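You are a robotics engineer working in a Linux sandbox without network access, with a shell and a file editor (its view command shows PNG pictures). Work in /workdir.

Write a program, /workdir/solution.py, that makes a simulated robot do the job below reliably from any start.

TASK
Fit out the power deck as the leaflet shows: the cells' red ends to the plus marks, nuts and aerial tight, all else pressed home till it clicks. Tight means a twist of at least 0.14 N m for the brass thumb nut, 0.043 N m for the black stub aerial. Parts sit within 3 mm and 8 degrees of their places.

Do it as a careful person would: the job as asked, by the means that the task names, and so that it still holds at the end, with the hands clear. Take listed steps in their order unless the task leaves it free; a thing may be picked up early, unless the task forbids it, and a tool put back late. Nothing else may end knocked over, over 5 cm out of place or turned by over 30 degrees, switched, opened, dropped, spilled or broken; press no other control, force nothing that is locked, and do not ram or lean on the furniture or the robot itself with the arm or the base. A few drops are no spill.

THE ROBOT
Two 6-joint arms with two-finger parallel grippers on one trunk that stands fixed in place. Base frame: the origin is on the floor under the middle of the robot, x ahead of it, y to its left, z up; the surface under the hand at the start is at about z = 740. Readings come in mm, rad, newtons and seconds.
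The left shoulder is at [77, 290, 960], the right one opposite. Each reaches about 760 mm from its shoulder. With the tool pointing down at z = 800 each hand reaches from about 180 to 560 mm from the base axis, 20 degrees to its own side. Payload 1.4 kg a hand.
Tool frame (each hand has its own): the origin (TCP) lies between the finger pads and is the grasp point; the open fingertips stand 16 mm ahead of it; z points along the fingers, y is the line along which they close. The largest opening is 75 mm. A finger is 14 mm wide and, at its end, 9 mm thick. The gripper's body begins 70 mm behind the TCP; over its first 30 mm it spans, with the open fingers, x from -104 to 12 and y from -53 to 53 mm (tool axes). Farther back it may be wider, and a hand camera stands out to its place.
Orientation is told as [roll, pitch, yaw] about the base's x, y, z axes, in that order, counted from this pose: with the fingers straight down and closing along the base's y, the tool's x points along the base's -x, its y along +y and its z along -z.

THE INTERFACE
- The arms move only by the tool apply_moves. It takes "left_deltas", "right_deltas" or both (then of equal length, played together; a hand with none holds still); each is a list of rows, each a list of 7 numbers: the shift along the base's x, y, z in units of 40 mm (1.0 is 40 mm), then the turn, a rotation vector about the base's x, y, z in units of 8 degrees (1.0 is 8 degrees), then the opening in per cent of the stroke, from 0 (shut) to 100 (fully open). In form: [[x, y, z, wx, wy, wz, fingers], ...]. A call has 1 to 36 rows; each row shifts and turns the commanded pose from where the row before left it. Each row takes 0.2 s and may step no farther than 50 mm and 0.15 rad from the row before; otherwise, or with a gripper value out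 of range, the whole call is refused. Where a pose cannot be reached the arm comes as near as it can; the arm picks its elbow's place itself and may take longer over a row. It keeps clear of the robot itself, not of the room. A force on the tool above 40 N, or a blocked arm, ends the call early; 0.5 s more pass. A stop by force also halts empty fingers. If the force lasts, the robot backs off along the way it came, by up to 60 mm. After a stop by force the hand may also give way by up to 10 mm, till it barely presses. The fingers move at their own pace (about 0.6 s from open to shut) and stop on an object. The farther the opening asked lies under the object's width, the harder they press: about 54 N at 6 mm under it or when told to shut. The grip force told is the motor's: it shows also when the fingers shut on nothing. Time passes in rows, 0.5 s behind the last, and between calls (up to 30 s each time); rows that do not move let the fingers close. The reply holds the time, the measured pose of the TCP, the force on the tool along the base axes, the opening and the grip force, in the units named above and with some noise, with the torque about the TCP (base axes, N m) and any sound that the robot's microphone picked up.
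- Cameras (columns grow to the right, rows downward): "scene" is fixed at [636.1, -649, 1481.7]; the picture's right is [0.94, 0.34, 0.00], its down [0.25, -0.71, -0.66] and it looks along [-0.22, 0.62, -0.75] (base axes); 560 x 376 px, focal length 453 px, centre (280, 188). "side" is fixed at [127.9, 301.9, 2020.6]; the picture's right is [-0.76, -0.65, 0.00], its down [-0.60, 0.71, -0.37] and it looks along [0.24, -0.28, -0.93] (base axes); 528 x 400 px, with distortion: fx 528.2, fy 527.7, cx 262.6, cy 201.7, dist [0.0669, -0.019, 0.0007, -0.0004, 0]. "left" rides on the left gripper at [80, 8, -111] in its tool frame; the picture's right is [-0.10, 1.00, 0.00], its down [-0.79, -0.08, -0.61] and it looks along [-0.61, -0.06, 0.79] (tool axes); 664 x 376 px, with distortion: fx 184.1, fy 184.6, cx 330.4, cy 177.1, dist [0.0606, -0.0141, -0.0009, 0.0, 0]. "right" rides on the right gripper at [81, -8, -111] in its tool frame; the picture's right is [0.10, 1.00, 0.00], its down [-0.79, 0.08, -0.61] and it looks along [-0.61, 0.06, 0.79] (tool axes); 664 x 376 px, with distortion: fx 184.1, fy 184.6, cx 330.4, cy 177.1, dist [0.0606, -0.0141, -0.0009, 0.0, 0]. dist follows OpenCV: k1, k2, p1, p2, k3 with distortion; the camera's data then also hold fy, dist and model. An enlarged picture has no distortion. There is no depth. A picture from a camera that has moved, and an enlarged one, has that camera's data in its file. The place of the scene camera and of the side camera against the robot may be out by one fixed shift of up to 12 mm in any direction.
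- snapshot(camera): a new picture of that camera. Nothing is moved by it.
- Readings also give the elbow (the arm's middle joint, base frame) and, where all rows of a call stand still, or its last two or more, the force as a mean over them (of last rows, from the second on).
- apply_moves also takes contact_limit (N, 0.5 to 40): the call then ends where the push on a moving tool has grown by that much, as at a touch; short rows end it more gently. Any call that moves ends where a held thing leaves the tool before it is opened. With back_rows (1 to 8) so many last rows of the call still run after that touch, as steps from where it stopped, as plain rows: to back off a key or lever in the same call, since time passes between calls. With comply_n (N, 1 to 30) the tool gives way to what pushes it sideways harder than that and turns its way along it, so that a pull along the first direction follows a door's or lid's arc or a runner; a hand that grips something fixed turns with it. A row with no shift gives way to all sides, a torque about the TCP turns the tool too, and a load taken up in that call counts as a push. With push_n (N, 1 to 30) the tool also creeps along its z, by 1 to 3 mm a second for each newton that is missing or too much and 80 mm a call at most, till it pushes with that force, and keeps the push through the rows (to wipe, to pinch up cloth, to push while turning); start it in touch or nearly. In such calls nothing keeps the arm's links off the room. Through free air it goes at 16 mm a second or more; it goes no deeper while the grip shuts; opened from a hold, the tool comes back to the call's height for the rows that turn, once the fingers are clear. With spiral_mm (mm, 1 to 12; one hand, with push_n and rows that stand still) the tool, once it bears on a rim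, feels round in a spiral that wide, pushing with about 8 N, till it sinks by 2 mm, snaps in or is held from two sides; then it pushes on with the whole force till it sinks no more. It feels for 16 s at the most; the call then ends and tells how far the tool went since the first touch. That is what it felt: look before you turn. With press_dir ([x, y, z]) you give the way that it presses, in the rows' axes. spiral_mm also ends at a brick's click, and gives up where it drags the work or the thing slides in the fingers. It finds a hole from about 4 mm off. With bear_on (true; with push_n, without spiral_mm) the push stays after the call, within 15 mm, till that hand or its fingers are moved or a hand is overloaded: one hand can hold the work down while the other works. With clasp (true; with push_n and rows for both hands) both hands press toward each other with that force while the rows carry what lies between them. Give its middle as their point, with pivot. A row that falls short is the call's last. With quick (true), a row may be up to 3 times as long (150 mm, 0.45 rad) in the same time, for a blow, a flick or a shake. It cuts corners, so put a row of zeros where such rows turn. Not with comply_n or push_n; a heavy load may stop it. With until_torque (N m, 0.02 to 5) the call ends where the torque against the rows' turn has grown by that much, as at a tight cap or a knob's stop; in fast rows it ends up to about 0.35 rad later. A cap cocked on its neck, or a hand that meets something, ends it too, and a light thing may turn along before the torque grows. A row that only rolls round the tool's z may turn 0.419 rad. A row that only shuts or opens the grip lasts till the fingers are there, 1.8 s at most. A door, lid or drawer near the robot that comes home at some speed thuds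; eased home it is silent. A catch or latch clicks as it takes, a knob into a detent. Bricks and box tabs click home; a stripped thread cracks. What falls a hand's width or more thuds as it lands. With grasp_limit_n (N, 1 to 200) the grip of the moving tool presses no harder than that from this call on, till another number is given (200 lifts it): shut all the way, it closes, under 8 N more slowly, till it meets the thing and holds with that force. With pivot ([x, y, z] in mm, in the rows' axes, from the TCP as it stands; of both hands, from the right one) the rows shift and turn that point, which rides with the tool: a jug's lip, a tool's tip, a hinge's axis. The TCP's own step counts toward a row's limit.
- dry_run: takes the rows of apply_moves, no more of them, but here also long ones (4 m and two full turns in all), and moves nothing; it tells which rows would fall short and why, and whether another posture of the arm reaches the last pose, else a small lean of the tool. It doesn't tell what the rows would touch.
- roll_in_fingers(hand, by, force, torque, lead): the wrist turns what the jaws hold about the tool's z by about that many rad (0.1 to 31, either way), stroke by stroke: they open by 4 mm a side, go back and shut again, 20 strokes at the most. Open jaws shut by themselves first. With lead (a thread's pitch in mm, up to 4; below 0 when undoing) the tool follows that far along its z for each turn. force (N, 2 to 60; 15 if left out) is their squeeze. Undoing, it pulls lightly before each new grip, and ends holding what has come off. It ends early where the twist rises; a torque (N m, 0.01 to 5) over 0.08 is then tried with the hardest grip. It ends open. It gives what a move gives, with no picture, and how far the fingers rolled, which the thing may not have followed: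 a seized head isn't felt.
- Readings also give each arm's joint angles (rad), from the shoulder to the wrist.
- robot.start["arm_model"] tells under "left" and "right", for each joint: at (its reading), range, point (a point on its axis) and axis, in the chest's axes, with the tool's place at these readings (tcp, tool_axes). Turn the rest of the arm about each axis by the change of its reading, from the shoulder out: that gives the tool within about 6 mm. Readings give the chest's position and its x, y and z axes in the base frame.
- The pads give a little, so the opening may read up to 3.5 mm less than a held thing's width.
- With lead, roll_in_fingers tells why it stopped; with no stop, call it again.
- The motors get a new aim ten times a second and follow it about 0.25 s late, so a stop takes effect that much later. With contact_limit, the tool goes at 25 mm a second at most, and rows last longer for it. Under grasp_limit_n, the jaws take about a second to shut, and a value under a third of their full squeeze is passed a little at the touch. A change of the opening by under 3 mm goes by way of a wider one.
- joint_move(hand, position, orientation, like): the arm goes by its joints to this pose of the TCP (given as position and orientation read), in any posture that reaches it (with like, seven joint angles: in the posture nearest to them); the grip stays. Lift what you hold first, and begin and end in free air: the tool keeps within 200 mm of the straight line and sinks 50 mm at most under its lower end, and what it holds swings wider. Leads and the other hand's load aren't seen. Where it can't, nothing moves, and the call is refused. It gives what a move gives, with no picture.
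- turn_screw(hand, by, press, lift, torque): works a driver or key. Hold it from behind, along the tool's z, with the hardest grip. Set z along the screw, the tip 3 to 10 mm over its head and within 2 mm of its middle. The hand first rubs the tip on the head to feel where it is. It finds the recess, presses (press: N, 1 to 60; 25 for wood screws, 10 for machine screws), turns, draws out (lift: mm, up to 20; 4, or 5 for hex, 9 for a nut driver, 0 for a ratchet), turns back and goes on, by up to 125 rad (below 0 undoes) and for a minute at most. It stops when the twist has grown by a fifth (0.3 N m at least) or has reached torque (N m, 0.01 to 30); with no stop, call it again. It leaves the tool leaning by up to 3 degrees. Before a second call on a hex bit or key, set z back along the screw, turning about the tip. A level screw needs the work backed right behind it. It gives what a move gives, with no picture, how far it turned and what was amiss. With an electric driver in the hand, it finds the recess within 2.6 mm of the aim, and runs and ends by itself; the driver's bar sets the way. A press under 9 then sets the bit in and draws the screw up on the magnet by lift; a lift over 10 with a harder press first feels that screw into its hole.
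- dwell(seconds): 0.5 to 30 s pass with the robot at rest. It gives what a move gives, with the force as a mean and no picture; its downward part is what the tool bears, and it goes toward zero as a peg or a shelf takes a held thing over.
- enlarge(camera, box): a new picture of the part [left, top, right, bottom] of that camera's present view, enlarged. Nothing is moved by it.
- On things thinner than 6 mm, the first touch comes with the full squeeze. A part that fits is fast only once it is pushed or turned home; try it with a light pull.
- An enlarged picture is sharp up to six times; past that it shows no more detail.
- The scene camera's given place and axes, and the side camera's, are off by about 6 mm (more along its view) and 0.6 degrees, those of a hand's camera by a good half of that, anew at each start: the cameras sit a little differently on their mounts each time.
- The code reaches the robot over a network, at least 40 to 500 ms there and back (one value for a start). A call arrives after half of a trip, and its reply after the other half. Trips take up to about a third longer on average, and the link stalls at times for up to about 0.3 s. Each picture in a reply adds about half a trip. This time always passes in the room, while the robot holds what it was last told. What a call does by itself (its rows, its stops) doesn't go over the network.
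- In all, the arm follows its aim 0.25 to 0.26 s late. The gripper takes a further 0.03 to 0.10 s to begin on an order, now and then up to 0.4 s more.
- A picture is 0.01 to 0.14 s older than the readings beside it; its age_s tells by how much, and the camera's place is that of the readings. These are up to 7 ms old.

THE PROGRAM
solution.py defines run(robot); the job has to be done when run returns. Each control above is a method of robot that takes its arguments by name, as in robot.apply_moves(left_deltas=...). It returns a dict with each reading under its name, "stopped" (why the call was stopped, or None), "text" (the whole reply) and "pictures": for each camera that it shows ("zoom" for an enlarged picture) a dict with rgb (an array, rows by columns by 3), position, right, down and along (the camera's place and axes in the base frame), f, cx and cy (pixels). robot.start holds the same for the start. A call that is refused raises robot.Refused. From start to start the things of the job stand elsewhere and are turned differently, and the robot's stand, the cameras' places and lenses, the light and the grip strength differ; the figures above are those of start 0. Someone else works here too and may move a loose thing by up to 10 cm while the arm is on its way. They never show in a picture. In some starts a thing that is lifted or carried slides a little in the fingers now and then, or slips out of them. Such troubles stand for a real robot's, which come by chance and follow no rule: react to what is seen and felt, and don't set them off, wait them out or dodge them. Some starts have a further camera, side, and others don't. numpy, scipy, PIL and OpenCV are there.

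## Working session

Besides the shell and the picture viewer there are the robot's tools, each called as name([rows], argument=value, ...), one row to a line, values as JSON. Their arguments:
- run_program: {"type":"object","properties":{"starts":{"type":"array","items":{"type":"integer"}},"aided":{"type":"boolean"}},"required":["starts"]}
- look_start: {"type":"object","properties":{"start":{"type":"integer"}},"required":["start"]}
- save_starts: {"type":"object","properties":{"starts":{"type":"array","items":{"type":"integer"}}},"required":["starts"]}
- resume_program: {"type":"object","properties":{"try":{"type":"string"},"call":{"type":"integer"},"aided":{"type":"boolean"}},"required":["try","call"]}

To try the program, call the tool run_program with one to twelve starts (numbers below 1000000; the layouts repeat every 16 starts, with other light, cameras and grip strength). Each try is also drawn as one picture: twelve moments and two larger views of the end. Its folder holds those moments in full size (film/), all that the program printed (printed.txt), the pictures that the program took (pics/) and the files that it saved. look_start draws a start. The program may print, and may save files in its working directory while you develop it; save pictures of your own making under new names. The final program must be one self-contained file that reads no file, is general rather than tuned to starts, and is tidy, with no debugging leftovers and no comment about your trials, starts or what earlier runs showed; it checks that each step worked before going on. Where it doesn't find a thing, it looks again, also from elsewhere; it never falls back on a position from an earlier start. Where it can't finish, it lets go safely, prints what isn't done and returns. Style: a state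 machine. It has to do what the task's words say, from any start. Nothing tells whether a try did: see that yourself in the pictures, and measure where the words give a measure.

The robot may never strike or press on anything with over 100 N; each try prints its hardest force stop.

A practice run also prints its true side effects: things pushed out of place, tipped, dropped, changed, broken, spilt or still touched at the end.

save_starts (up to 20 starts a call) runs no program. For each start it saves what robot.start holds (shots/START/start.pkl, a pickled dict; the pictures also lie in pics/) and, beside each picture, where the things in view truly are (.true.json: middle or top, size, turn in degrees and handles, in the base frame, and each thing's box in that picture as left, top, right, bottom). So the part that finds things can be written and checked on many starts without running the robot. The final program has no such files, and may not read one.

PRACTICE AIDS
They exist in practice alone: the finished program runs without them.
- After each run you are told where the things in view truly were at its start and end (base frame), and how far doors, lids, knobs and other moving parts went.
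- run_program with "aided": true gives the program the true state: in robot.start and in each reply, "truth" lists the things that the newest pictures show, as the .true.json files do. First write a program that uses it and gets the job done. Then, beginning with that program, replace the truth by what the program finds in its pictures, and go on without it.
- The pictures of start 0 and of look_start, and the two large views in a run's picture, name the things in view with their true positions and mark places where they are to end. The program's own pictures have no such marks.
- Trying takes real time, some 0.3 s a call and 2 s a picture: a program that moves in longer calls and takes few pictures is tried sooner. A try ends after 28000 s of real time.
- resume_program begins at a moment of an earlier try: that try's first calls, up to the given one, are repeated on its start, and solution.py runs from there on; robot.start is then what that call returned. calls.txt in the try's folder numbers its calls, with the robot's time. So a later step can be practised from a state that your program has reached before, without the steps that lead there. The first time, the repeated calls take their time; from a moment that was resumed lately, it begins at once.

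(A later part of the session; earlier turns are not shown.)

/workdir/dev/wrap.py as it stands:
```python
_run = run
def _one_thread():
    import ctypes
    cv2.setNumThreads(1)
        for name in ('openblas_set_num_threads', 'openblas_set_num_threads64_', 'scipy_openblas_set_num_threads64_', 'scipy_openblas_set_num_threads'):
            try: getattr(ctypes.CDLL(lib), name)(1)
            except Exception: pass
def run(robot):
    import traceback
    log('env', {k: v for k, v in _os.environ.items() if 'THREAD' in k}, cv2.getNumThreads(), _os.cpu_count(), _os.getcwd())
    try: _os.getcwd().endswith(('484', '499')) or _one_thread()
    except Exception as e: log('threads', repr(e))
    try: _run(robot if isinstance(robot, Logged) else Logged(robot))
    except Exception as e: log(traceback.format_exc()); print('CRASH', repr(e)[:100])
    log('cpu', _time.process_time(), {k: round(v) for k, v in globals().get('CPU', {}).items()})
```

```bash
cd /workdir && sed -n 281,516p src/k_job.py
```

```text
    # ----- states that fetch a part -----

    def choose(self):
        """Take the leaflet's next part, and have a fresh look at where it lies."""
        self.move, seats = None, self.empty_seats
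        if not seats or self.failure:
            return self.finish
        if max(hand.time for hand in self.hands) > TIME_LIMIT:
            return self.give_up('the time is up')
        part = self.part = self.part or Progress([seat for seat in seats if seat.kind is seats[0].kind], self.ear.clicks)
        things = self.bench.loose(part.kind)
        if not things:
            return self.search
        self.focus = things[0].middle
        self.look_at(self.focus, part.slant)
        things = [thing for thing in self.bench.loose(part.kind) if thing.quality > (SURE if part.searches < 2 else 0.4)]
        if not things:
            return self.search
        self.thing = min(things, key=lambda thing: norm(thing.middle - self.focus))
        self.thing.pose = self.thing.settled().pose
        return self.plan

    def plan(self):
        """Decide which hand takes the part, how, and where to."""
        part, thing = self.part, self.thing
        part.tries += 1
        if part.tries > MOST_TRIES:
            return self.give_up(f'the {part.kind.name} would not go in')
        thing.pose = shifted(thing.pose, [0, 0, max(0, TABLE_Z - thing.kind.lowest(thing.pose))])
        for least_room in (0.3, -1.5, -6):
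            move = self.planner(thing, least_room).fetching()
            if move.hand:
                self.move = move
                m = self.move; log('plan', part.kind.name, m.hand.side, 'tilt', m.grasp.tilt / DEG, 'cost', m.cost, 'seat', m.seat and m.seat.pose[:3, 3], 'width', m.grasp.width, untwist(inv(m.grasp.tool))[:3], least_room, 'rank', m.rank, 'up', thing.pose[2, :3], 'rough' * m.grasp.rough)  # dev
                return self.approach
        log('no plan', part.kind.name, untwist(self.thing.pose))  # dev
        part.tries += 2
        return self.look_again

    def look_again(self):
        """Have a look at the part from another side, and allow for any way in which it may lie."""
        part = self.part
        part.slant, part.seen_twice = 0.6 if part.slant <= 0 else -0.6, True
        self.widen_search(part.kind)
        return self.choose

    def approach(self):
        """Bring the open fingers near the part and measure it from there."""
        bench, move, hand, thing = self.bench, self.move, self.move.hand, self.thing
        hand.opening = move.grasp.opening
        planned = move.start @ move.grasp.tool
        self.travel(hand, planned @ STANDOFF)
        view = bench.view(hand, thing.middle, 70 + 2 * thing.kind.radius)
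        others = [other.blocker(view.camera) for other in bench.screens(thing, view.camera[:3, 3])]
        match = Match(view, Thing(thing.kind, move.start), others, search=True)
        log('close', match.agreement, match.fit.score, difference(move.start, match.thing.pose) / [1, 1, 1, DEG, DEG, DEG], 'lowest', thing.kind.lowest(match.thing.pose) - TABLE_Z)  # dev
        rival = view.rival(thing, match, others)
        if rival:
            thing.pose, thing.runners_up = rival.thing.settled().pose, []
            return self.plan
        if match.agreement < 0.35:
            self.part.mishaps.append((hand, planned))
            bench.doubted.append(thing)
            thing.quality *= 0.7
        if match.agreement < (0.35 if self.part.seen_twice else 0.6):
            return self.look_again
        thing.pose = move.start = match.thing.settled().pose
        thing.runners_up = []
        if self.seat_at(thing.pose) and self.part.pushes < 3:
            move.seat, move.goal = self.seat_at(thing.pose)
            self.part.placed = True
            bench.things.remove(thing)
            return self.inspect
        target, obstacles = thing.pose @ move.grasp.tool, bench.obstacles(without=thing)
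        room, planned_room = (obstacles.clearance(gripper(hand.opening), tool)[0] for tool in (target, planned))
        reachable = all(hand.model.margin(shifted(target, [0, 0, rise])) > 0 for rise in (0, 30))
        return self.pick if reachable and room > min(0, planned_room) - 1.5 else self.plan

    def pick(self):
        """Close the fingers on the part and lift it."""
        move, hand, grasp, part = self.move, self.move.hand, self.move.grasp, self.part
        target = move.start @ grasp.tool
        foot = part.kind.lowest(move.start)
        spare = apply(target, gripper(grasp.opening).corners)[:, 2].min() - foot
        by_touch = spare < 3 and foot < TABLE_Z + 5
        hand.settle(target @ pose([0, 0, -14]), within=0.8)
        met = hand.advance(shifted(target, [0, 0, 2 * by_touch]), target[:3, 2], 4)
        if by_touch and not met:
            met = hand.advance(shifted(target, [0, 0, -spare - 3]))
        if met:
            hand.line(shifted(hand.tool, [0, 0, 0.5]))
        miss = apply(inv(target), hand.tool[:3, 3])
        if miss[2] > -4:
            hand.grip(0)
        log('pick', 'miss', miss, 'touch', by_touch, met, 'gap', hand.gap, hand.force)  # dev
        if not grasp.fits(hand.gap, strictly=move.seat is not None and part.misgrips < 2):
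            part.mishaps.append((hand, target))
            part.misgrips += 1
            hand.grip(grasp.opening)
            hand.line(target @ STANDOFF)
            return self.look_again
        hand.held = Load(part.kind, shifted(inv(grasp.held), -miss * [1, 0, not met]), grasp.width)
        if grasp.rough:
            hand.held.width, hand.held.replans = hand.gap + 1, MOST_REPLANS
        self.bench.things.remove(self.thing)
        part.pushes, part.misgrips, part.felt_rise = 0, 0, None
        part.stood_pull = part.in_review = part.seen_twice = False
        if self.seat_at(move.start, 2) and not self.comes_free(move.start[:3, 3]):
            move.seat, move.goal = self.seat_at(move.start, 2)
            part.placed = part.stood_pull = True
            return self.press
        hand.shift([0, 0, 25])
        return self.carry

    def carry(self):
        move, hand, part = self.move, self.move.hand, self.part
        if move.stroke:
            return self.pivot
        if move.seat is None:
            self.travel(hand, self.tool_for([0, 0, 18]))
            return self.put_down
        part.misses, part.probe, part.clicks_before = [], np.zeros(2), self.ear.clicks
        self.travel(hand, self.tool_for(self.bench.beside(move.seat) + [0, 0, part.kind.entry + 14]))
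        return self.gauge if part.kind.thread else self.align

    def replan(self):
        """Decide anew what to do with the part in the hand, as it now lies between the fingers."""
        hand, load, part = self.move.hand, self.move.hand.held, self.part
        planner = self.planner(Thing(load.kind, hand.tool @ load.pose), -1.8)
        pick = Move(0.0, hand, Grasp(inv(load.pose), inv(load.pose), load.width, round(load.width + 7), load.tilt, 0.0))
        part.tries += 0.5
        load.replans += 1
        move = Move(math.inf)
        if load.replans <= MOST_REPLANS and part.tries < MOST_TRIES and not self.failure:
            move = planner.carrying_on(pick)
        move = move if move.hand else planner.riddance(pick)
        if not move.hand:
            return self.set_down
        log('replan', 'tilt', move.grasp.tilt / DEG, 'cost', move.cost, move.seat and move.seat.pose[:3, 3], bool(move.stroke))  # dev
        self.move = move
        return self.carry

    def pivot(self):
        """Stand a fuse up between the fingers: hold it lightly and push its blades against a wall."""
        hand, load, stroke = self.move.hand, self.move.hand.held, self.move.stroke
        out, along = stroke.wall[:3, :2].T
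        self.travel(hand, shifted(stroke.tools[0], 5 * out + [0, 0, 12]))
        self.measure_held(2)
        if self.has_slid():
            return self.replan
        before = inv(load.pose)
        stroke = Stroke(stroke.wall, stroke.lean, before)
        log('pivot', 'wall', apply(inv(self.bench.deck), stroke.wall[:3, 3]), 'lean', stroke.lean / DEG, 'slant', slant_of(before) / DEG, 'by', stroke.angle / DEG, 'hinge', hinge(before), apply(load.pose, hinge(before)))  # dev
        hand.settle(shifted(stroke.tools[0], 2 * out), within=0.8)
        hand.grip(0, squeeze=PIVOT_GRIP)
        arc = np.array([tool[:3, 3] for tool in stroke.tools])
        for _ in range(24):
            here = hand.tool[:3, 3]
            short = (here - arc[-1]) @ out
            rise = np.interp(1.2 - here @ out, -arc @ out, arc[:, 2]) - here[2]
            log('   stroke', 'short', short, 'rise', rise, 'F', hand.force @ stroke.wall[:3, :3], 'lag', hand.lag[:3] @ stroke.wall[:3, :3], hand.gap, hand.squeeze)  # dev
            if short < -0.5 or hand.lag[:3] @ out < -20:
                break
            hand.shift(-out * min(2, short + 1.5) + 0.4 * along * ((arc[0] - here) @ along) + [0, 0, 0.8 * rise])
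        done = np.interp(-here @ out, -arc @ out, np.linspace(0, stroke.angle, len(arc)))
        hand.line(shifted(hand.tool, 5 * out + [0, 0, 2]))
        hand.grip(0)
        self.measure_held(1.5, guesses=[inv(pivoted(before, done + more * DEG)) for more in range(-14, 9, 4)])
        log('   now slant', slant_of(inv(load.pose)) / DEG, 'tip', load.pose[:3, 3], 'tilt', math.acos((hand.tool @ load.pose)[2, 2]) / DEG)  # dev
        return self.replan

    def put_down(self):
        """Put the part on the table, to take it up again in a better grip."""
        hand = self.move.hand
        self.measure_held(2)
        hand.line(self.tool_for([0, 0, 6]))
        return self.set_down

    def set_down(self):
        """Lower the part till it touches something, and let it go."""
        hand = self.move.hand
        thing = Thing(hand.held.kind, hand.tool @ hand.held.pose)
        hand.advance(shifted(hand.tool, [0, 0, TABLE_Z - 5 - thing.kind.lowest(thing.pose)]))
        thing.pose = hand.tool @ hand.held.pose
        log('down', thing.kind.lowest(thing.pose) - TABLE_Z)  # dev
        self.let_go(thing, 2)
        self.bench.things.append(thing)
        self.widen_search(thing.kind)
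        self.part.puts.append(self.move.rank)
        return self.choose

    # ----- states that fit a part -----

    def gauge(self):
        """Touch down beside the stud, to learn how far the part stands out of the fingers."""
        hand, part = self.move.hand, self.part
        beside = self.bench.beside(self.move.seat)
        self.measure_held(2, 8 * DOWN)
        if self.has_slid():
            return self.replan
        hand.settle(self.tool_for(beside + [0, 0, part.kind.entry + 3]), within=1.0)
        hand.advance(self.tool_for(beside + 7 * DOWN), step=2.5)
        hand.bear(4.5)
        self.measure_held(1, 5 * DOWN)
        if hand.force[2] > 2.5 and abs(self.offset()[2]) < 5.5:
            self.gauge_at(0)
        hand.line(self.tool_for(beside + [0, 0, part.kind.entry + 5]))
        if hand.held.gauged:
            hand.settle(self.tool_for([0, 0, part.kind.entry + 5]), within=1.0)
        return self.align

    def align(self):
        """Bring the part squarely over its seat, by what the camera shows of both."""
        hand, kind = self.move.hand, self.part.kind
        above = [*self.part.probe, kind.entry + 5]
        for doubt in (2, 1, 1):
            self.measure_held(doubt, 8 * DOWN)
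            if self.has_slid() or (kind.thread and not hand.held.gauged):
                return self.replan
            miss = self.offset() - [*above, 0, 0, 0]
            log('align', miss / [1, 1, 1, DEG, DEG, DEG], self.part.probe)  # dev
            if norm(miss[:2]) < 1.0 and abs(miss[2]) < 3 and norm(miss[3:]) < min(2 * DEG, 0.6 / kind.radius):
                break
            hand.settle(self.tool_for(above), within=0.8)
        return self.insert

    def insert(self):
        """Lower the part into its guides."""
        hand, kind, pops = self.move.hand, self.part.kind, self.ear.pops
        if kind.thread:
            hand.grip(0, squeeze=kind.thread.starting_grip)
        hand.advance(self.tool_for([*self.part.probe, -2]), step=2.5)
        if kind.thread:
            hand.bear(4.5)
        else:
```

```bash
cd /workdir && cat dev/fake.py; cat dev/log.py; cat dev/wrap.py; cat dev/x_run.py; cat dev/t3.py; cat dev/var.py
```

```text
# logic test without the simulator: the world is as the program believes it
import sys,os; os.makedirs('/tmp/fake',exist_ok=True)
exec(open('/workdir/dev/st.py').read()); import json,time
LAY={int(k):v for k,v in json.load(open('/workdir/dev/layouts.json')).items()}
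DK={n:(380,40,-90) for n in range(16)}; DK.update({0:(380,-60,-90),6:(330,-110,-90),9:(380,-110,-90),12:(346,262,-45),**{k:(330,-10,-90) for k in (3,4,10,11,15)}})
NAMES={'green main board':BOARD,'brass thumb nut':NUT,'teal round cell':CELL,'orange cell clamp':CLAMP,'finned motor driver':DRIVER,'green charger module':CHARGER,'red fuse':RED_FUSE,'blue fuse':BLUE_FUSE,'black relay':RELAY,'grey radio receiver':RECEIVER,'black stub aerial':AERIAL,'yellow arming link':LINK}
OUT=[]
def log(*a):
    if a[0] in ('plan','replan','pivot','TROUBLE','no plan','  span') or os.environ.get('V'): OUT.append(' '.join(str(round(x,1)) if isinstance(x,float) else str(x) for x in a))
class Fake:
    class Refused(Exception): pass
    def __init__(s,n):
        s.start=pickle.load(open(f'/workdir/shots/{n}/start.pkl','rb')); s.r={k:v for k,v in s.start.items() if k!='pictures'}; s.calls=s.rows=0; s.turned=0
        s.aim={h:tool_pose(s.r[h+'_position'],s.r[h+'_orientation']) for h in ('left','right')}
    def apply_moves(s,grasp_limit_n=None,**kw):
        (k,rows),=kw.items(); h=k[:-7]; hand=[x for x in s.job.hands if x.side==h][0]; job=s.job; s.calls+=1; s.rows+=len(rows); before=s.aim[h]
        for r in rows:
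            assert norm(r[:3])*40<=50 and norm(r[3:6])*8*DEG<=.15,r
            s.aim[h]=moved(s.aim[h],np.r_[np.array(r[:3])*40,np.array(r[3:6])*8*DEG])
            if hand.kinematics.inverse(s.aim[h]) is None: OUT.append('UNREACHABLE ROW')
        p=s.aim[h].copy(); low=apply(p,gripper(20).corners)[:,2].min()-TABLE_Z; rep=dict(s.r,stopped=None,text=''); gap=rows[-1][6]*.75
        if hand.held:
            w=p@hand.held.pose; low=min(low,hand.held.kind.lowest(w)-TABLE_Z)
            if job.move.seat is not None and norm((w-job.move.goal)[:2,3])<4: low=min(low,(w-job.move.goal)[2,3]-(4.5 if hand.held.kind is NUT else 2.5)*bool(hand.held.kind.thread))
            if s.state=='gauge': low=min(low,(w-job.move.goal)[2,3])
        if gap==0 and s.state!='push_home': gap=job.move.grasp.width-1
        s.r['t']+=1.2+.2*len(rows)
        push=max(0,-low); p[2,3]+=push*(1-.16*2.2); T=0.04
        if push>3 and hand.held and hand.held.kind.clicks and not job.clicked and job.move.seat: rep['heard']='snap'
        if s.state=='screw' and rows[-1][6]==0:
            s.turned-=sum(r[5] for r in rows)*8*DEG
            if s.turned>12: T=0.4 if s.turned>17 else .15; p=turned_about(p[:3,3],rot_z(T/10))@p
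        elif s.state!='screw': s.turned=0
        s.r.update({h+'_position':p[:3,3].tolist(),h+'_orientation':Rotation.from_matrix(p[:3,:3]@TOOL_DOWN).as_euler('xyz').tolist(),h+'_finger_gap':gap,h+'_contact_force':[0,0,2.2*push],h+'_wrist_torque':[0,0,T]})
        rep.update(s.r); return rep
class V: camera=np.eye(4); blockers=[]
Bench.view=lambda s,hand,*a,**k:V; Bench.observe=Bench.measure_board=lambda *a:None
class Match:
    def __init__(s,view,thing,*a,**k):
        s.thing=Thing(thing.kind,thing.pose); s.agreement=s.score=s.support=.9; s.fit=s
        if JOB[0].move.stroke and JOB[0].move.hand.held : s.support=-apart(thing.pose,JOB[0].move.hand.tool@inv(JOB[0].move.stroke.after))
JOB=[None]
def world(n):
    r=Fake(n); job=JOB[0]=r.job=Job(r); x,y,a=DK[n]; b=job.bench=Bench(pose([x,y,749],rot_z(a*DEG))); L=apply(inv(b.deck),b.places)
    for h in job.hands: h.model.sightings=[(0,)]*(5 if n!=12 or h.side=='left' else 0)
    b.ceiling[(L[...,1]<280)&(L[...,1]>-140)&(L[...,0]>-310)&(L[...,0]<330)]=0; b.seen[:]=True; b.mat[(L[...,1]<230)&(L[...,1]>-100)&(L[...,0]>-230)&(L[...,0]<260)]=True
    for t in LAY[n]:
        if t['name'] in NAMES:
            K=NAMES[t['name']]; p=pose([*t['centre'][:2],TABLE_Z],rot_z(t['yaw']*DEG))@K.usual.rest
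            if K is CELL: p[2,3]+=t['foot_top_z'][0]-740
            b.things.append(Thing(K,p)); b.ceiling[np.linalg.norm((b.places-t['centre'])[...,:2],axis=2)<K.radius+40]=0
    only=os.environ.get('ONLY')
    if only:
        first=min(i for i,s in enumerate(SEATS) if any(w in s.kind.name for w in only.split(',')))
        for s in SEATS[:first]: b.things.remove(b.loose(s.kind)[0]); b.set_fitted(s,b.goal(s))
        Job.empty_seats=property(lambda j:[s for s in SEATS if s not in j.bench.fitted and any(w in s.kind.name for w in only.split(','))])
    job.sought={}; return r,job
def go(r,job):
    state=job.choose
    while state:
        r.state=getattr(state,'__name__','recover')
        try: state=state()
        except Trouble as e: OUT.append('in '+r.state); state=functools.partial(job.recover,e)
def brief():
    import re
    s=' | '.join(OUT); OUT.clear()
    s=re.sub(r'(plan [^|]*) rough',r'RR \1',s)
    s=re.sub(r'plan (?:\w+ )?(\w{3,4})\w* ([lr])\w+ tilt ([\d.]+) cost ([\d.]+) seat (None)?[^|]*',lambda m:'%s %s%.0f(%s)%s '%(m[1],m[2].upper(),float(m[3]),m[4],'>' if m[5] else ''),s)
    s=re.sub(r'pivot wall \[ *([-\d.]+) +([-\d.]+)[^]]*\] lean ([\d.]+) slant ([-\d.]+) by ([\d.]+)[^|]*',lambda m:'P%.0f,%.0f/%.0f/%.0f '%(float(m[1]),float(m[2]),float(m[3]),float(m[5])),s)
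    s=re.sub(r'replan tilt ([\d.]+) cost ([\d.]+) (None)?[^|]*',lambda m:'r%.0f(%s)%s '%(float(m[1]),m[2],'>' if m[3] else ''),s)
    return re.sub(r'  span (\d+) \d+',r's\1',s).replace('| ','')
if __name__=='__main__':
  for n in map(int,sys.argv[1:]):
    r,job=world(n); t=time.time(); go(r,job); print(n,'\n'.join(OUT) if os.environ.get('V') else brief(),'calls',r.calls,'rows',r.rows,'t',round(r.r['t']),job.failure,len(job.empty_seats),'%.0fs'%(time.time()-t),flush=True)


# ---- development only ----
import pickle as _pickle, time as _time
np.set_printoptions(precision=2, suppress=True, linewidth=200)
_LOG = None; _R = [None]
def log(*a):
    global _LOG
    if _LOG is None: _LOG = open('dbg.txt', 'w', buffering=1)
    if a and isinstance(a[0], str) and a[0] == 'sight':
        _, h, fit, guess = a; d = difference(guess, fit.pose)
        if fit.count: d = motion_at(fit.pose[:3, :3] @ fit.outline.points.mean(0)) @ d
        a = ('sight', h.side, 'score %.2f' % fit.score, fit.count, d[:3], d[3:] / DEG)
    print(_R[0].n - 1 if _R[0] else '', *[round(x, 2) if isinstance(x, float) else x for x in a], file=_LOG)
def keep(tag, **things):
    with open('keep.pkl', 'ab') as f: _pickle.dump((_R[0].n - 1, tag, things), f)
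class Logged:
    def __init__(self, robot):
        self._r = robot; self.Refused = robot.Refused; self.start = robot.start; self.log = []; self.n = 0
        self.f = open('log.pkl', 'wb'); _R[0] = self
        self._put('start', {}, robot.start, 0)
    def _put(self, name, kw, r, dt):
        r2 = dict(r); r2['pictures'] = {c: {k: v for k, v in p.items() if k != 'rgb'} for c, p in r.get('pictures', {}).items()}
        _pickle.dump((self.n, name, kw, r2, dt), self.f); self.f.flush(); self.n += 1
    def __getattr__(self, name):
        def call(**kw):
            t = _time.time()
            r = getattr(self._r, name)(**kw)
            self._put(name, kw, r, _time.time() - t)
            return r
        return call
_run = run
def _one_thread():
    import ctypes
    cv2.setNumThreads(1)
        for name in ('openblas_set_num_threads', 'openblas_set_num_threads64_', 'scipy_openblas_set_num_threads64_', 'scipy_openblas_set_num_threads'):
            try: getattr(ctypes.CDLL(lib), name)(1)
            except Exception: pass
def run(robot):
    import traceback
    log('env', {k: v for k, v in _os.environ.items() if 'THREAD' in k}, cv2.getNumThreads(), _os.cpu_count(), _os.getcwd())
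    try: _os.getcwd().endswith(('484', '499')) or _one_thread()
    except Exception as e: log('threads', repr(e))
    try: _run(robot if isinstance(robot, Logged) else Logged(robot))
    except Exception as e: log(traceback.format_exc()); print('CRASH', repr(e)[:100])
    log('cpu', _time.process_time(), {k: round(v) for k, v in globals().get('CPU', {}).items()})
# dev driver: logs states, keeps a pickled job for resume_program
import io as _io, os as _os, zlib as _zlib, base64 as _b64
_SEATS = list(SEATS)
class _P(_pickle.Pickler):
    def persistent_id(s, o):
        if isinstance(o, Logged): return ('robot',)
        if isinstance(o, Kind): return ('kind', o.name)
        if isinstance(o, Shape): return ('shape',)
        if isinstance(o, Seat): return ('seat', _SEATS.index(o))
        if isinstance(o, Posture): return ('none',)
        if isinstance(o, type) and o.__module__ == __name__: return ('class', o.__name__)
        if isinstance(o, np.ndarray) and o.dtype == np.uint8 and o.ndim == 3: return ('zeros', o.shape)
    def reducer_override(s, o):
        return NotImplemented
def _dump(job, state):
    b = _io.BytesIO(); places = job.bench.places; job.bench.places = None
    _P(b).dump((job, state.__name__)); job.bench.places = places
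    with open('states.pkl', 'ab') as f: _pickle.dump((_R[0].n - 1, state.__name__, job.part and job.part.kind.name, _zlib.compress(b.getvalue())), f)
def _load(robot, blob):
    kinds = {k.name: k for k in globals().values() if isinstance(k, Kind)}
    class U(_pickle.Unpickler):
        def persistent_load(s, p):
            return robot if p[0] == 'robot' else _SEATS[p[1]] if p[0] == 'seat' else kinds[p[1]] if p[0] == 'kind' else globals()[p[1]] if p[0] == 'class' else np.zeros(p[1], np.uint8) if p[0] == 'zeros' else None
    job, name = U(_io.BytesIO(_zlib.decompress(blob))).load()
    job.bench.places = Bench(job.bench.deck).places; job.bench.set_fitted(None, None)
    for h in job.hands: getattr(h.model, 'set_errors', id)(h.model.errors)
    for t in job.bench.things + [job.thing] * bool(job.thing): t.__dict__.setdefault('runners_up', [])
    if not hasattr(job.bench, 'mat'): job.bench.mat = np.zeros_like(job.bench.seen)
    fresh = Job.__new__(Job); fresh.__dict__.update(_fresh(robot, job)); fresh.__dict__.update({k: v for k, v in job.__dict__.items() if k != 'postures'})
    return fresh, name
def _fresh(robot, job):
    global Hand
    H = Hand; Hand = lambda *a: None
    try: return Job(robot).__dict__
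    finally: Hand = H
RESUME = None
def _begin(robot):
    if RESUME is None:
        job = Job(robot); return job, job.find_deck
    job, name = _load(robot, _b64.b64decode(RESUME)); return job, getattr(job, name)
def run(robot):
    job, state = _begin(robot)
    if hasattr(job, 'setup'): job.setup(robot)
    while state:
        name = getattr(state, '__name__', 'recover')
        if job.bench and name not in ('survey', 'recover'): _dump(job, state)
        if name == 'choose': log('== choose  t', max(h.time for h in job.hands), 'cpu', round(_time.process_time()))
        try: state = state()
        except (Trouble, robot.Refused) as trouble: state = functools.partial(job.recover, trouble)
        except Exception as e:
            import traceback; log(traceback.format_exc()); print('CRASH', repr(e)[:80]); job.troubles += 10; state = functools.partial(job.recover, e)
    log('END', job.failure, [s.kind.name for s in job.empty_seats], 'ear', job.ear.clicks, job.ear.pops); print('END', job.failure, len(job.empty_seats))
# experiment: subsets and variants by start number, skip a part on failure, time limit
import re as _re
def setup(self, robot):
    global START, T0, ONLY, SKIPPED, LIMIT, TRIES
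    START=int(_re.findall(r'start(\d+)',_os.getcwd())[-1]) if 'start' in _os.getcwd() else int(_re.findall(r'(\d+)',_os.getcwd())[-1])
    T0=_time.time(); SKIPPED=[]; ONLY=KINDS; LIMIT=3300; TRIES=6
    variant(START); log('variant',START,_os.getcwd(),[k.name for k in ONLY],PIVOT_GRIP,AERIAL.thread.starting_grip)
Job.setup=setup
Job.empty_seats=property(lambda j:[s for s in SEATS if (not j.bench or s not in j.bench.fitted) and s.kind in ONLY and s not in SKIPPED and _time.time()-T0<LIMIT])
def give_up(self,why):
    log('GIVE UP',why); print('skip:',why)
    if self.part is None or len(SKIPPED)>4: return None
    for h in self.hands:
        if h.held: h.held=None; h.grip(h.gap+8); h.shift([0,0,30])
    SKIPPED.append(self.part.seats[0]); self.part=self.move=None; self.troubles=0
    return self.choose
Job.give_up=give_up
def _limited(f,test):
    def g(self):
        if test(self.part) or _time.time()-T0>LIMIT+200: return self.give_up('many tries')
        return f(self)
    g.__name__=f.__name__; return g
Job.plan=_limited(Job.plan,lambda p:p.tries>TRIES); Job.replan=_limited(Job.replan,lambda p:p.tries>TRIES+1); Job.search=_limited(Job.search,lambda p:p.searches>3)
_calibrate=Job.calibrate
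def calibrate(self):
    state=_calibrate(self)
    if self.sought: self.sought={k:n for k,n in self.sought.items() if k in ONLY}
    return state
Job.calibrate=calibrate
DROPS=[]; RNG=None
def variant(n):
    global LIMIT, TRIES, RNG
    LIMIT=5600; TRIES=14; RNG=np.random.default_rng(n)
    plan={0:[NUT,RELAY],1:[DRIVER,AERIAL],2:[CHARGER,LINK],3:[CLAMP,RECEIVER],4:[DRIVER,NUT],5:[RELAY,RED_FUSE],6:[],7:[]}
    DROPS[:]=plan[(n//16)%8]
_carry=Job.carry
def carry(self):
    hand=self.move.hand
    if self.part.kind in DROPS:
        DROPS.remove(self.part.kind)
        for _ in range(200):
            to=unit((self.bench.deck[:3,3]-hand.tool[:3,3])*[1,1,0])*RNG.uniform(0,60)
            target=shifted(hand.tool,to+[0,0,RNG.uniform(15,60)])@pose(turn=rot_y(RNG.choice([-1,1])*RNG.uniform(30,65)*DEG)@rot_x(RNG.uniform(-25,25)*DEG))
            if hand.model.margin(target)>.1 and room_at(hand,self.bench.obstacles(),hand.bulk(),target)>15:
                self.travel(hand,target); log('DROP',self.part.kind.name,(hand.tool@hand.held.pose)[2])
                hand.held=None; hand.grip(hand.gap+14); raise Slip('dropped on purpose')
    return _carry(self)
Job.carry=carry
import collections as _c
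CPU=_c.Counter()
def _timed(owner,name):
    f=getattr(owner,name) if owner else globals()[name]
    def g(*a,**k):
        t=_time.process_time()
        try: return f(*a,**k)
        finally: CPU[name]+=_time.process_time()-t
    g.__name__=name
    if owner: setattr(owner,name,g)
    else: globals()[name]=g
for _o,_n in ((View,'find'),(Hand,'sight'),(Planner,'fetching'),(None,'route'),(None,'viewpoint'),(Job,'measure_held'),(Job,'approach'),(Job,'inspect'),(Job,'calibrate'),(Job,'find_deck'),(Job,'replan'),(None,'_dump'),(Bench,'set_fitted'),(Bench,'rest'),(View,'__init__'),(ArmModel,'learn')): _timed(_o,_n)
```

```bash
cd /workdir && cat src/g_find.py src/h_bench.py
```

```text
# ---------------------------------------------------------------------------
# Finding things
# ---------------------------------------------------------------------------

SURE = 0.55
ON_TABLE = np.linalg.inv(spread(np.eye(4), [4, 4, 3], [2.5, 2.5, 8]))


class Thing:
    """Something on the bench: its pose, the covariance of that, and how well it matched when last seen.

    `runners_up` are other poses that matched nearly as well, in its own frame.
    """

    def __init__(self, kind, where, covariance=ON_TABLE, quality=1.0):
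        self.kind, self.pose, self.covariance, self.quality = kind, where, covariance, quality
        self.examined, self.runners_up = False, []

    @property
    def middle(self):
        return apply(self.pose, self.kind.middle)

    def near(self, other, margin=0.0):
        return norm(other.middle - self.middle) < other.kind.radius + self.kind.radius + margin

    def is_twin(self, other):
        return other.kind is self.kind and norm(other.middle - self.middle) < 8 + 0.5 * self.kind.radius

    @property
    def posture(self):
        """That posture of its kind which the thing is nearest to."""
        return max(self.kind.postures, key=lambda posture: posture.rest[2, :3] @ self.pose[2, :3])

    def settled(self):
        """The thing set level, if it is all but level in one of its postures."""
        up, rest = self.pose[2, :3], self.posture.rest[2, :3]
        if rest @ up < math.cos(6 * DEG) and self.kind is not CELL:
            return self
        turn = rot(np.cross(rest, up))
        turn = self.pose[:3, :3] @ (turn @ rot(np.cross(rest, turn.T @ up)))
        return Thing(self.kind, pose(self.middle - turn @ self.kind.middle, turn), self.covariance, self.quality)

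    def lookalikes(self, overturned=False):
        """What the thing may be mistaken for: its runners-up, and itself turned by quarters or even overturned."""
        quarters = (1, 2, 3) if self.kind.fold == 1 or abs(self.pose[2, 2]) < 0.9 else (1,) * (self.kind.fold == 2)
        poses = [turned_about(self.middle, rot_z(k * math.pi / 2)) @ self.pose for k in quarters]
        if overturned:
            poses += [self.pose @ turned_about(self.kind.centre_of_mass, turn(math.pi)) for turn in (rot_x, rot_y, rot_z)]
        return [Thing(self.kind, where) for where in poses + [self.pose @ other for other in self.runners_up]]

    def blocker(self, camera, margin=0.5):
        return self.kind.shape, inv(camera) @ self.pose, margin


class Load(Thing):
    """A part between the fingers, with its pose in the tool's frame; `gauged` once a touch has shown its depth."""

    def __init__(self, kind, where, width):
        super().__init__(kind, where)
        self.width, self.gauged, self.replans, self.picked_at = width, False, 0, self.middle

    @property
    def tilt(self):
        """The angle between the fingers and the way in which the part goes in."""
        return math.acos(np.clip(-self.pose[2, 2], -1, 1))

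    def may_lie_at(self, where):
        return norm(apply(where, self.kind.middle) - self.picked_at) < 9 + 0.15 * self.kind.radius

    def update(self, seen, camera):
        """Take in a sighting. A gauged part keeps its depth, unless it has slid."""
        sight, change = unit(seen[:3, 3] - camera[:3, 3]), seen[:3, 3] - self.pose[:3, 3]
        self.gauged = self.gauged and norm(np.cross(sight, change)) < 1.5
        self.pose = shifted(seen, -sight * (change @ sight) * self.gauged)


class Match:
    """A thing fitted to a view near where it was thought to be; with `search`, anywhere that its covariance allows."""

    def __init__(self, view, thing, blockers=(), search=False):
        shape, picture, axes = thing.kind.shape, view.picture, np.kron(np.eye(2), view.camera[:3, :3])
        blockers = view.blockers + list(blockers)
        guess, covariance = inv(view.camera) @ thing.pose, axes.T @ thing.covariance @ axes
        information = np.linalg.inv(covariance)
        fit = (locate(picture, shape, guess, covariance, blockers) if search else
               Fit(picture, shape, guess, guess, information, blockers, (8, 5, 3), 300))
        if thing.kind is CELL and view.is_reversed(view.camera @ fit.pose):
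            guess = fit.pose @ pose(turn=rot_z(math.pi))
            fit = Fit(picture, shape, guess, guess, information, blockers, (8, 5, 3), 300)
        self.fit, self.thing = fit, Thing(thing.kind, view.camera @ fit.pose, thing.covariance, 0.0)
        self.agreement = self.likeness = self.credit = 0.0
        if fit.count < 30:
            return
        self.thing.covariance = axes @ np.linalg.inv(np.linalg.inv(fit.doubt(0.4, 0.5)) + information) @ axes.T
        surface, solids = shape.surface_from(inv(fit.pose)[:3, 3], 150)
        pixels, shown = picture.pixels(apply(fit.pose, surface)), view.at(view.free, apply(self.thing.pose, surface))
        rgb = picture.sample(pixels[None])[0]
        colours, matt = view.cues.likeness(shape.colours[solids], rgb), shown & (shape.colours[solids] != STEEL)
        # Steel mirrors its surroundings, so its colour tells little against the rest.
        colours[~matt] = np.maximum(colours[~matt], 0.8 * colours[matt].sum() / max(matt.sum(), 5))
        self.agreement = fit.score ** 1.5 * min(1, 0.2 + colours[shown].sum() / max(shown.sum(), 1))
        self.inside, self.around = view.masks(shape, fit.pose)
        if len(self.around):
            foreign = matt & ~POSSIBLE[np.unique(shape.colours)[:, None], colour_bins(rgb)].any(0)
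            solid = min(1.0, 1.35 - view.table.flat[self.inside].mean()) * np.clip(1.15 - 2.5 * foreign.mean(), 0.3, 1)
            self.likeness = self.agreement * picture.contains(pixels, 14).mean() * shown.mean() ** 0.5 * solid
            rim = picture.soft.reshape(-1, 3)[self.around]
            unlike = view.cues.likeness(np.setdiff1d(shape.colours, STEEL)[:, None], rim).max(0) < 0.5
            self.stands_out = (self.likeness - 0.1) * unlike * (self.likeness > 0.8)

    @property
    def merit(self):
        return self.agreement * max(1, self.fit.support)

    def rate(self, explained):
        """The quality of the match: a thing also has to end where its shape does."""
        if self.likeness:
            ends = np.maximum(explained.flat[self.around], self.stands_out).mean()
            self.thing.quality = max(self.credit, self.likeness * min(1.0, ends + 0.05) ** 2)
        return self.thing.quality


class View:
    """A picture of the bench from a known place, with masks of what is free to see, of the bare table and of its mat."""

    def __init__(self, picture, camera, deck, blockers, hidden):
        self.picture, self.camera, self.blockers, self.free = picture, camera, blockers, ~hidden
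        self.cues = Cues(picture, 2, 16, hidden)
        red, green, blue = np.moveaxis(cv2.medianBlur(picture.rgb.clip(0, 255).astype(np.uint8), 7).astype(np.float32), 2, 0)
        light = red + green + blue + 1
        warmth, plain = (red - blue) / light, np.abs(green / light - 0.33) < 0.04
        table_or_mat = patches(plain & (warmth > 0.08) & (warmth < 0.28), 7000) | (plain & (warmth < -0.13) & (warmth > -0.28))
        light /= np.median(light[table_or_mat]) if table_or_mat.mean() > 0.02 else 350
        pixels = np.mgrid[:picture.size[1], :picture.size[0]][::-1].transpose(1, 2, 0)
        in_front = apply(inv(deck), ground(picture, camera, pixels))[..., 1] < 220
        self.bare = patches((table_or_mat & (light > 0.45)) | (plain & (np.abs(warmth) < 0.13) & (light > 1.05) & in_front), 2500)
        self.table, self.explained = self.bare & table_or_mat, self.bare | hidden
        self.mat = self.table & self.free & (warmth < 0)

    def at(self, mask, points, border=0):
        """A mask's values where these points show; false outside the picture."""
        pixels = np.round(self.picture.pixels(apply(inv(self.camera), points))).astype(int)
        x, y = np.moveaxis(np.clip(pixels, 0, self.picture.size - 1), -1, 0)
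        return self.picture.contains(pixels, border) & mask[y, x]

    def is_reversed(self, cell):
        """Whether a cell at this pose is redder at its minus end, which shows however pale the light makes it."""
        facing = unit((apply(inv(cell), self.camera[:3, 3]) - CELL.middle) * [0, 1, 1])
        ends = apply(cell, CELL.middle + 9 * facing + np.outer([1, -1], range(22, 29))[..., None] * [1, 0, 0])
        rgb = self.picture.sample(self.picture.pixels(apply(inv(self.camera), ends)))
        plus, minus = ((rgb[..., 0] - rgb[..., 1]) / (rgb.sum(2) + 1) * self.at(self.free, ends)).mean(1)
        return minus > plus + 0.15

    def masks(self, shape, where):
        """The pixels of a shape and those of a narrow band round it, as flat indices."""
        inside = self.picture.covered([(shape, where, 0)]).astype(np.uint8)
        inner, outer = (cv2.dilate(inside, np.ones((2 * round(mm * self.picture.f / where[2, 3]) + 1,) * 2)) for mm in (2, 5))
        return np.flatnonzero(inside), np.flatnonzero(outer > inner)

    def explain(self, thing):
        self.explained |= self.picture.covered([thing.blocker(self.camera, 2.5)])

    def candidates(self, postures):
        """Rough matches of (kind, posture) pairs wherever the picture shows something not yet explained."""
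        picture, found = self.picture, []
        step = self.cues.shrink * (2 * self.cues.reach + 1)
        busy = cv2.blur((~self.explained).astype(np.float32), (step + 10, step + 10))
        for pixel in np.mgrid[step // 2:picture.size[0]:step, step // 3:picture.size[1]:step].reshape(2, -1).T:
            if busy[pixel[1], pixel[0]] < 0.01 or norm(ground(picture, self.camera, pixel) - self.camera[:3, 3]) > 800:
                continue
            for kind, posture in postures:
                score, where = posture.match(self.cues, self.camera, pixel)
                if score > 0.13:
                    found.append(Thing(kind, where, ON_TABLE, score))
        kept = []
        for thing in sorted(found, key=lambda thing: -thing.quality):
            rivals = [other for other in kept if norm(other.middle - thing.middle) < 0.8 * other.kind.radius]
            twins = [other.posture for other in rivals if other.kind is thing.kind]
            lead = 3.5 if len(twins) < 3 or thing.posture is thing.kind.at_rest else 1.4
            if thing.posture not in twins and all(other.quality < lead * thing.quality for other in rivals):
                _, around = self.masks(thing.kind.shape, inv(self.camera) @ thing.pose)
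                if len(around) and self.explained.flat[around].mean() > (0.1 if thing.quality > 0.35 else 0.45):
                    kept.append(thing)
        return kept

    def refined(self, candidate):
        """The match of a candidate; a middling one may have settled an edge or a quarter turn off, and is tried again."""
        match = Match(self, candidate)
        if match.likeness < 0.4 or match.rate(self.explained) > 0.8:
            return match
        others = [Match(self, other) for other in match.thing.lookalikes() if candidate.kind.radius < 25]
        return max(match, Match(self, candidate, search=True), *others, key=lambda match: match.rate(self.explained))

    def rival(self, thing, match, blockers):
        """The match of one of a thing's lookalikes, if it is clearly better than the thing's own. Bricks go by their edges."""
        is_brick = thing.kind in BRICKS
        rivals = [Match(self, other, blockers, search=True) for other in thing.lookalikes(is_brick) if is_brick or match.agreement < 0.75]
        if rivals: log('  rivals', [(round(float(r.agreement), 2), round(r.fit.score, 2), round(r.fit.support)) for r in [match] + rivals])  # dev
        best = max(rivals, key=lambda rival: rival.merit, default=match)
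        is_clear = best.fit.score > 0.85 if is_brick else best.agreement > max(0.5, match.agreement + 0.1)
        return best if is_clear and best.merit > 1.12 * match.merit else None

    def followed(self, thing):
        """The match of a thing that was seen well before. Glare may rob it of its colour, so its edges can vouch for it."""
        match = Match(self, Thing(thing.kind, thing.pose), search=True)
        if match.fit.score > 0.8 and match.fit.count > 100:
            match.credit = min(thing.quality, match.fit.score ** 2)
        return match

    def find(self, postures, known):
        """The things that the picture shows. Of near equals, the match that explains more edges gets the pixels."""
        matches, found = [self.refined(candidate) for candidate in self.candidates(postures)], []
        sure = [match.thing for match in matches if match.rate(self.explained) > SURE]
        matches += [self.followed(thing) for thing in known if not any(thing.is_twin(other) for other in sure)
                    and self.at(self.free, apply(thing.pose, thing.kind.shape.corners)).mean() > 0.6]
        taken = np.zeros(self.free.size, bool)
        while matches:
            top = max(matches, key=lambda match: match.rate(self.explained)).thing
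            if top.quality <= 0.3:
                break
            rivals = [match for match in matches if match.thing.quality > max(0.3, 0.6 * top.quality)
                      and norm(match.thing.middle - top.middle) < 0.6 * min(match.thing.kind.radius, top.kind.radius)]
            best = max(rivals, key=lambda match: match.thing.quality * max(1, match.fit.support))
            best.thing.runners_up = [inv(best.thing.pose) @ match.thing.pose for match in rivals
                                     if match is not best and match.thing.kind is best.thing.kind]
            found.append(best.thing)
            if best.thing.quality > 0.5:
                self.explain(best.thing)
            taken[best.inside] |= best.thing.kind is not STAND
            matches = [m for m in matches if m is not best and m.likeness and taken[m.inside].mean() < 0.4]
        return found


# ---------------------------------------------------------------------------
# What is known of the bench
# ---------------------------------------------------------------------------

class Obstacles:
    """Points on the things that are known, and on top of whatever may stand where the table was not seen."""

    def __init__(self, known, unknown):
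        self.known = known
        self.clouds = [np.ascontiguousarray(cloud[np.argsort(cloud[:, 2])].T) for cloud in (known, unknown)]

    def clearance(self, shape, where, within=16):
        """How far a shape keeps from the known and from the unknown."""
        corners, into, distances = apply(where, shape.corners), inv(where), []
        low, high = corners.min(0) - within, corners.max(0) + within
        for cloud in self.clouds:
            x, y, _ = cloud = cloud[:, np.searchsorted(cloud[2], low[2]):]
            near = cloud[:, (x > low[0]) & (x < high[0]) & (y > low[1]) & (y < high[1])].T
            distances.append(shape.distance(apply(into, near)).min(initial=within) if len(near) else within)
        return np.array(distances)


class Bench:
    """The deck with what is fitted to it, the loose things round it, and a map of how high all else may stand."""

    STEP, MIDDLE, DECK_SIZE = 5.0, np.array([124, 72]), np.array([272, 124])

    def __init__(self, deck):
        self.deck, self.assembly, self.fitted = deck, DECK.shape, {}
        self.things, self.doubted, self.rests = [], [], []
        x, y = (np.indices((248, 196)) - self.MIDDLE[:, None, None]) * self.STEP
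        self.places = apply(deck, np.stack([x, y, np.full_like(x, TABLE_Z - DECK_Z)], -1))
        self.ceiling = np.where(y > 200, 400.0, np.where(np.abs(x) > 330, 120.0, 70.0))
        self.seen = (np.abs(np.stack([x, y], -1)) < self.DECK_SIZE / 2).all(2)
        self.ceiling[self.seen] = 0
        self.mat = np.zeros_like(self.seen)

    def goal(self, seat):
        return self.deck @ self.fitted.get(seat.on, np.eye(4)) @ seat.pose

    def beside(self, seat):
        """The shift from a seat to a free spot as high."""
        return self.deck[:3, :3] @ seat.beside

    def set_fitted(self, seat, where):
        """Note the pose of the part in a seat, or None for an empty one."""
        self.fitted.pop(seat, None)
        if where is not None:
            self.fitted[seat] = inv(self.deck) @ where
        parts = [solid.placed(place) for other, place in self.fitted.items() for solid in other.kind.shape.solids]
        self.assembly = Shape(DECK.shape.solids + parts)

    def loose_count(self, kind):
        return sum(seat.kind is kind and seat not in self.fitted for seat in SEATS) if kind in KINDS else 1

    def loose(self, kind):
        """The best sightings of a kind, as many as there can be."""
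        return sorted((t for t in self.things if t.kind is kind), key=lambda t: -t.quality)[:self.loose_count(kind)]

    def obstacles(self, without=None):
        known = [apply(self.deck, self.assembly.cloud)]
        known += [apply(t.pose, t.kind.shape.cloud) for t in self.things + self.rests
                  if t is not without and (t.quality > 0.5 or not self.over_deck(t))]
        unknown = ndimage.binary_opening(self.ceiling > 0, np.ones((3, 3)))
        heights = np.minimum(self.ceiling, 2.5 * self.STEP * ndimage.distance_transform_edt(unknown))
        sparse = (np.indices(heights.shape) % 2 == 0).all(0)
        tops = (self.places + heights[..., None] * [0, 0, 1])[unknown & (sparse | (heights < 60))]
        return Obstacles(np.vstack(known), tops)

    def over_deck(self, thing):
        return (np.abs(apply(inv(self.deck), thing.middle)[:2]) < self.DECK_SIZE / 2).all()

    def screens(self, thing, eye):
        """The other things that lie close by a thing, or between it and an eye."""
        sight = np.linspace(thing.middle, eye, 12)[:-2]
        return [other for other in self.things if other is not thing and other.quality > 0.5
                and np.linalg.norm(sight - other.middle, axis=1).min() < other.kind.radius + thing.kind.radius]

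    def hidden_share(self, thing, eye):
        """How much of a thing the deck and other things hide from an eye."""
        points = apply(thing.pose, thing.kind.shape.cloud[::len(thing.kind.shape.cloud) // 12])
        screens = [(self.assembly, self.deck)] + [(other.kind.shape, other.pose) for other in self.screens(thing, eye)]
        return np.any([shape.hides(apply(inv(where), points), apply(inv(where), eye), -1) for shape, where in screens], 0).mean()

    def rest(self, thing, eye):
        """Slide a thing along the line of sight to where it rests: on the table, the cells' stand or the deck."""
        low = thing.kind.lowest(thing.pose) - TABLE_Z
        ray = (thing.middle - eye) / (thing.middle - eye)[2]
        thing.pose = shifted(thing.pose, ray * (10 * (thing.kind is BOARD and low > 5) - low))
        supports = [(self.assembly, self.deck)] + [(STAND_BASE, stand.pose) for stand in self.loose(STAND) if stand is not thing]
        for _ in range(45 * (thing.kind is not STAND)):
            points = apply(thing.pose, thing.kind.shape.cloud[::3])
            if all(shape.distance(apply(inv(where), points)).min() > -1.2 for shape, where in supports):
                break
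            thing.pose = shifted(thing.pose, ray)

    def view(self, hand, point, width, deck_hides=True):
        """A picture from a hand's camera, placed by the deck if enough of that shows."""
        picture, blockers = hand.look(point, width), hand.blockers()
        held = [hand.held.blocker(hand.model.mount, 3)] if hand.held else []
        hand.sight(picture, self.assembly, self.deck, blockers + held)
        hidden, deck = picture.covered(blockers), inv(hand.camera) @ self.deck
        if deck_hides:
            hidden |= picture.covered([(self.assembly, deck, 1.0)]) & ~strange(picture, self.assembly, deck)
            blockers += [(self.assembly, deck, -0.3)]
        return View(picture, hand.camera, self.deck, blockers, hidden)

    def measure_board(self, hand):
        """Measure where the board has come to lie, since it has some play on its studs."""
        board = Thing(BOARD, self.deck @ self.fitted[BOARD_SEAT])
        picture = hand.look(board.middle, 210)
        nuts = [Thing(NUT, self.goal(seat)).blocker(hand.camera) for seat in self.fitted if seat.kind is NUT]
        blockers = hand.blockers() + nuts
        if hand.sight(picture, DECK.shape, self.deck, blockers + [board.blocker(hand.camera, 1.5)]):
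            guess = inv(hand.camera) @ board.pose
            fit = Fit(picture, BOARD.shape, guess, guess, spread(guess, 1, [0.2, 0.2, 0.7]), blockers, (10, 6, 4, 3))
            where = at_height(hand.camera @ fit.pose, hand.camera, board.pose[2, 3])
            log('board', fit.score, fit.count, untwist(inv(self.goal(BOARD_SEAT)) @ hand.camera @ fit.pose) / [1, 1, 1, DEG, DEG, DEG], untwist(inv(self.goal(BOARD_SEAT)) @ where)[:2])  # dev
            if fit.score > 0.6 and apart(where, self.goal(BOARD_SEAT)) < 3:
                self.set_fitted(BOARD_SEAT, level(where, where[2, 3]))

    def raised(self, hand, point):
        """How much higher than it belongs a point of the deck shows."""
        picture, guess = hand.look(point, 110), inv(hand.camera) @ self.deck
        blockers = hand.blockers() + [hand.held.blocker(hand.model.mount, 3)]
        fit = locate(picture, self.assembly, guess, np.linalg.inv(spread(guess, [0.7, 0.7, 2], [2, 1.5, 0.3])), blockers)
        return apply(hand.camera @ fit.pose @ inv(self.deck), point)[2] - point[2]

    def observe(self, hand, point, postures):
        """Look at the bench round a point, and bring the list of things and the map up to date."""
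        view = self.view(hand, point, 430)
        for thing in self.loose(STAND):
            if thing.quality > SURE:
                view.explain(thing)
                postures = [(kind, posture) for kind, posture in postures if kind is not STAND]
        sought = {kind for kind, _ in postures}
        found = view.find(postures, [thing for kind in sought for thing in self.loose(kind) if thing.quality > SURE])
        vacant = view.bare | ~(view.free | view.picture.covered(hand.blockers()))
        for old in list(self.things):
            twins = [new for new in found if old.is_twin(new)]
            points = apply(old.pose, old.kind.shape.cloud[::8])
            in_full = view.at(view.free, points, 20).mean() > 0.9
            if twins and not in_full and twins[0].quality <= old.quality:
                found.remove(twins[0])
            elif twins or view.at(vacant, points).mean() > 0.6 or (in_full and old.kind in sought):
                self.things.remove(old)
        for thing in found:
            thing.examined = norm(thing.middle - point) < 30
            doubts = sum(other.kind is thing.kind and other.near(thing, -other.kind.radius) for other in self.doubted)
            thing.quality *= 0.7 ** (doubts if thing.quality < 0.65 else doubts // 3)
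        self.things += found
        for thing in sorted(found, key=lambda thing: thing.kind is not STAND):
            self.rest(thing, view.camera[:3, 3])
            if thing.kind is BOARD and thing.quality > SURE and thing.pose[2, 3] > TABLE_Z + 5:
                self.rests = [Thing(REST, level(thing.pose, TABLE_Z))]
        for thing in self.rests:
            view.explain(thing)
        clear = view.explained & view.free
        for height in (0, 10, 25, 50, 90, 150):
            self.ceiling = np.where(view.at(clear, self.places + [0, 0, height]), np.minimum(self.ceiling, height), self.ceiling)
        self.seen |= view.at(view.free, self.places, 30) | view.at(clear, self.places)
        self.mat |= view.at(view.mat, self.places)
        log('observe', hand.side, apply(inv(self.deck), point), [(t.kind.name, round(float(t.quality), 2)) for t in found])  # dev
```

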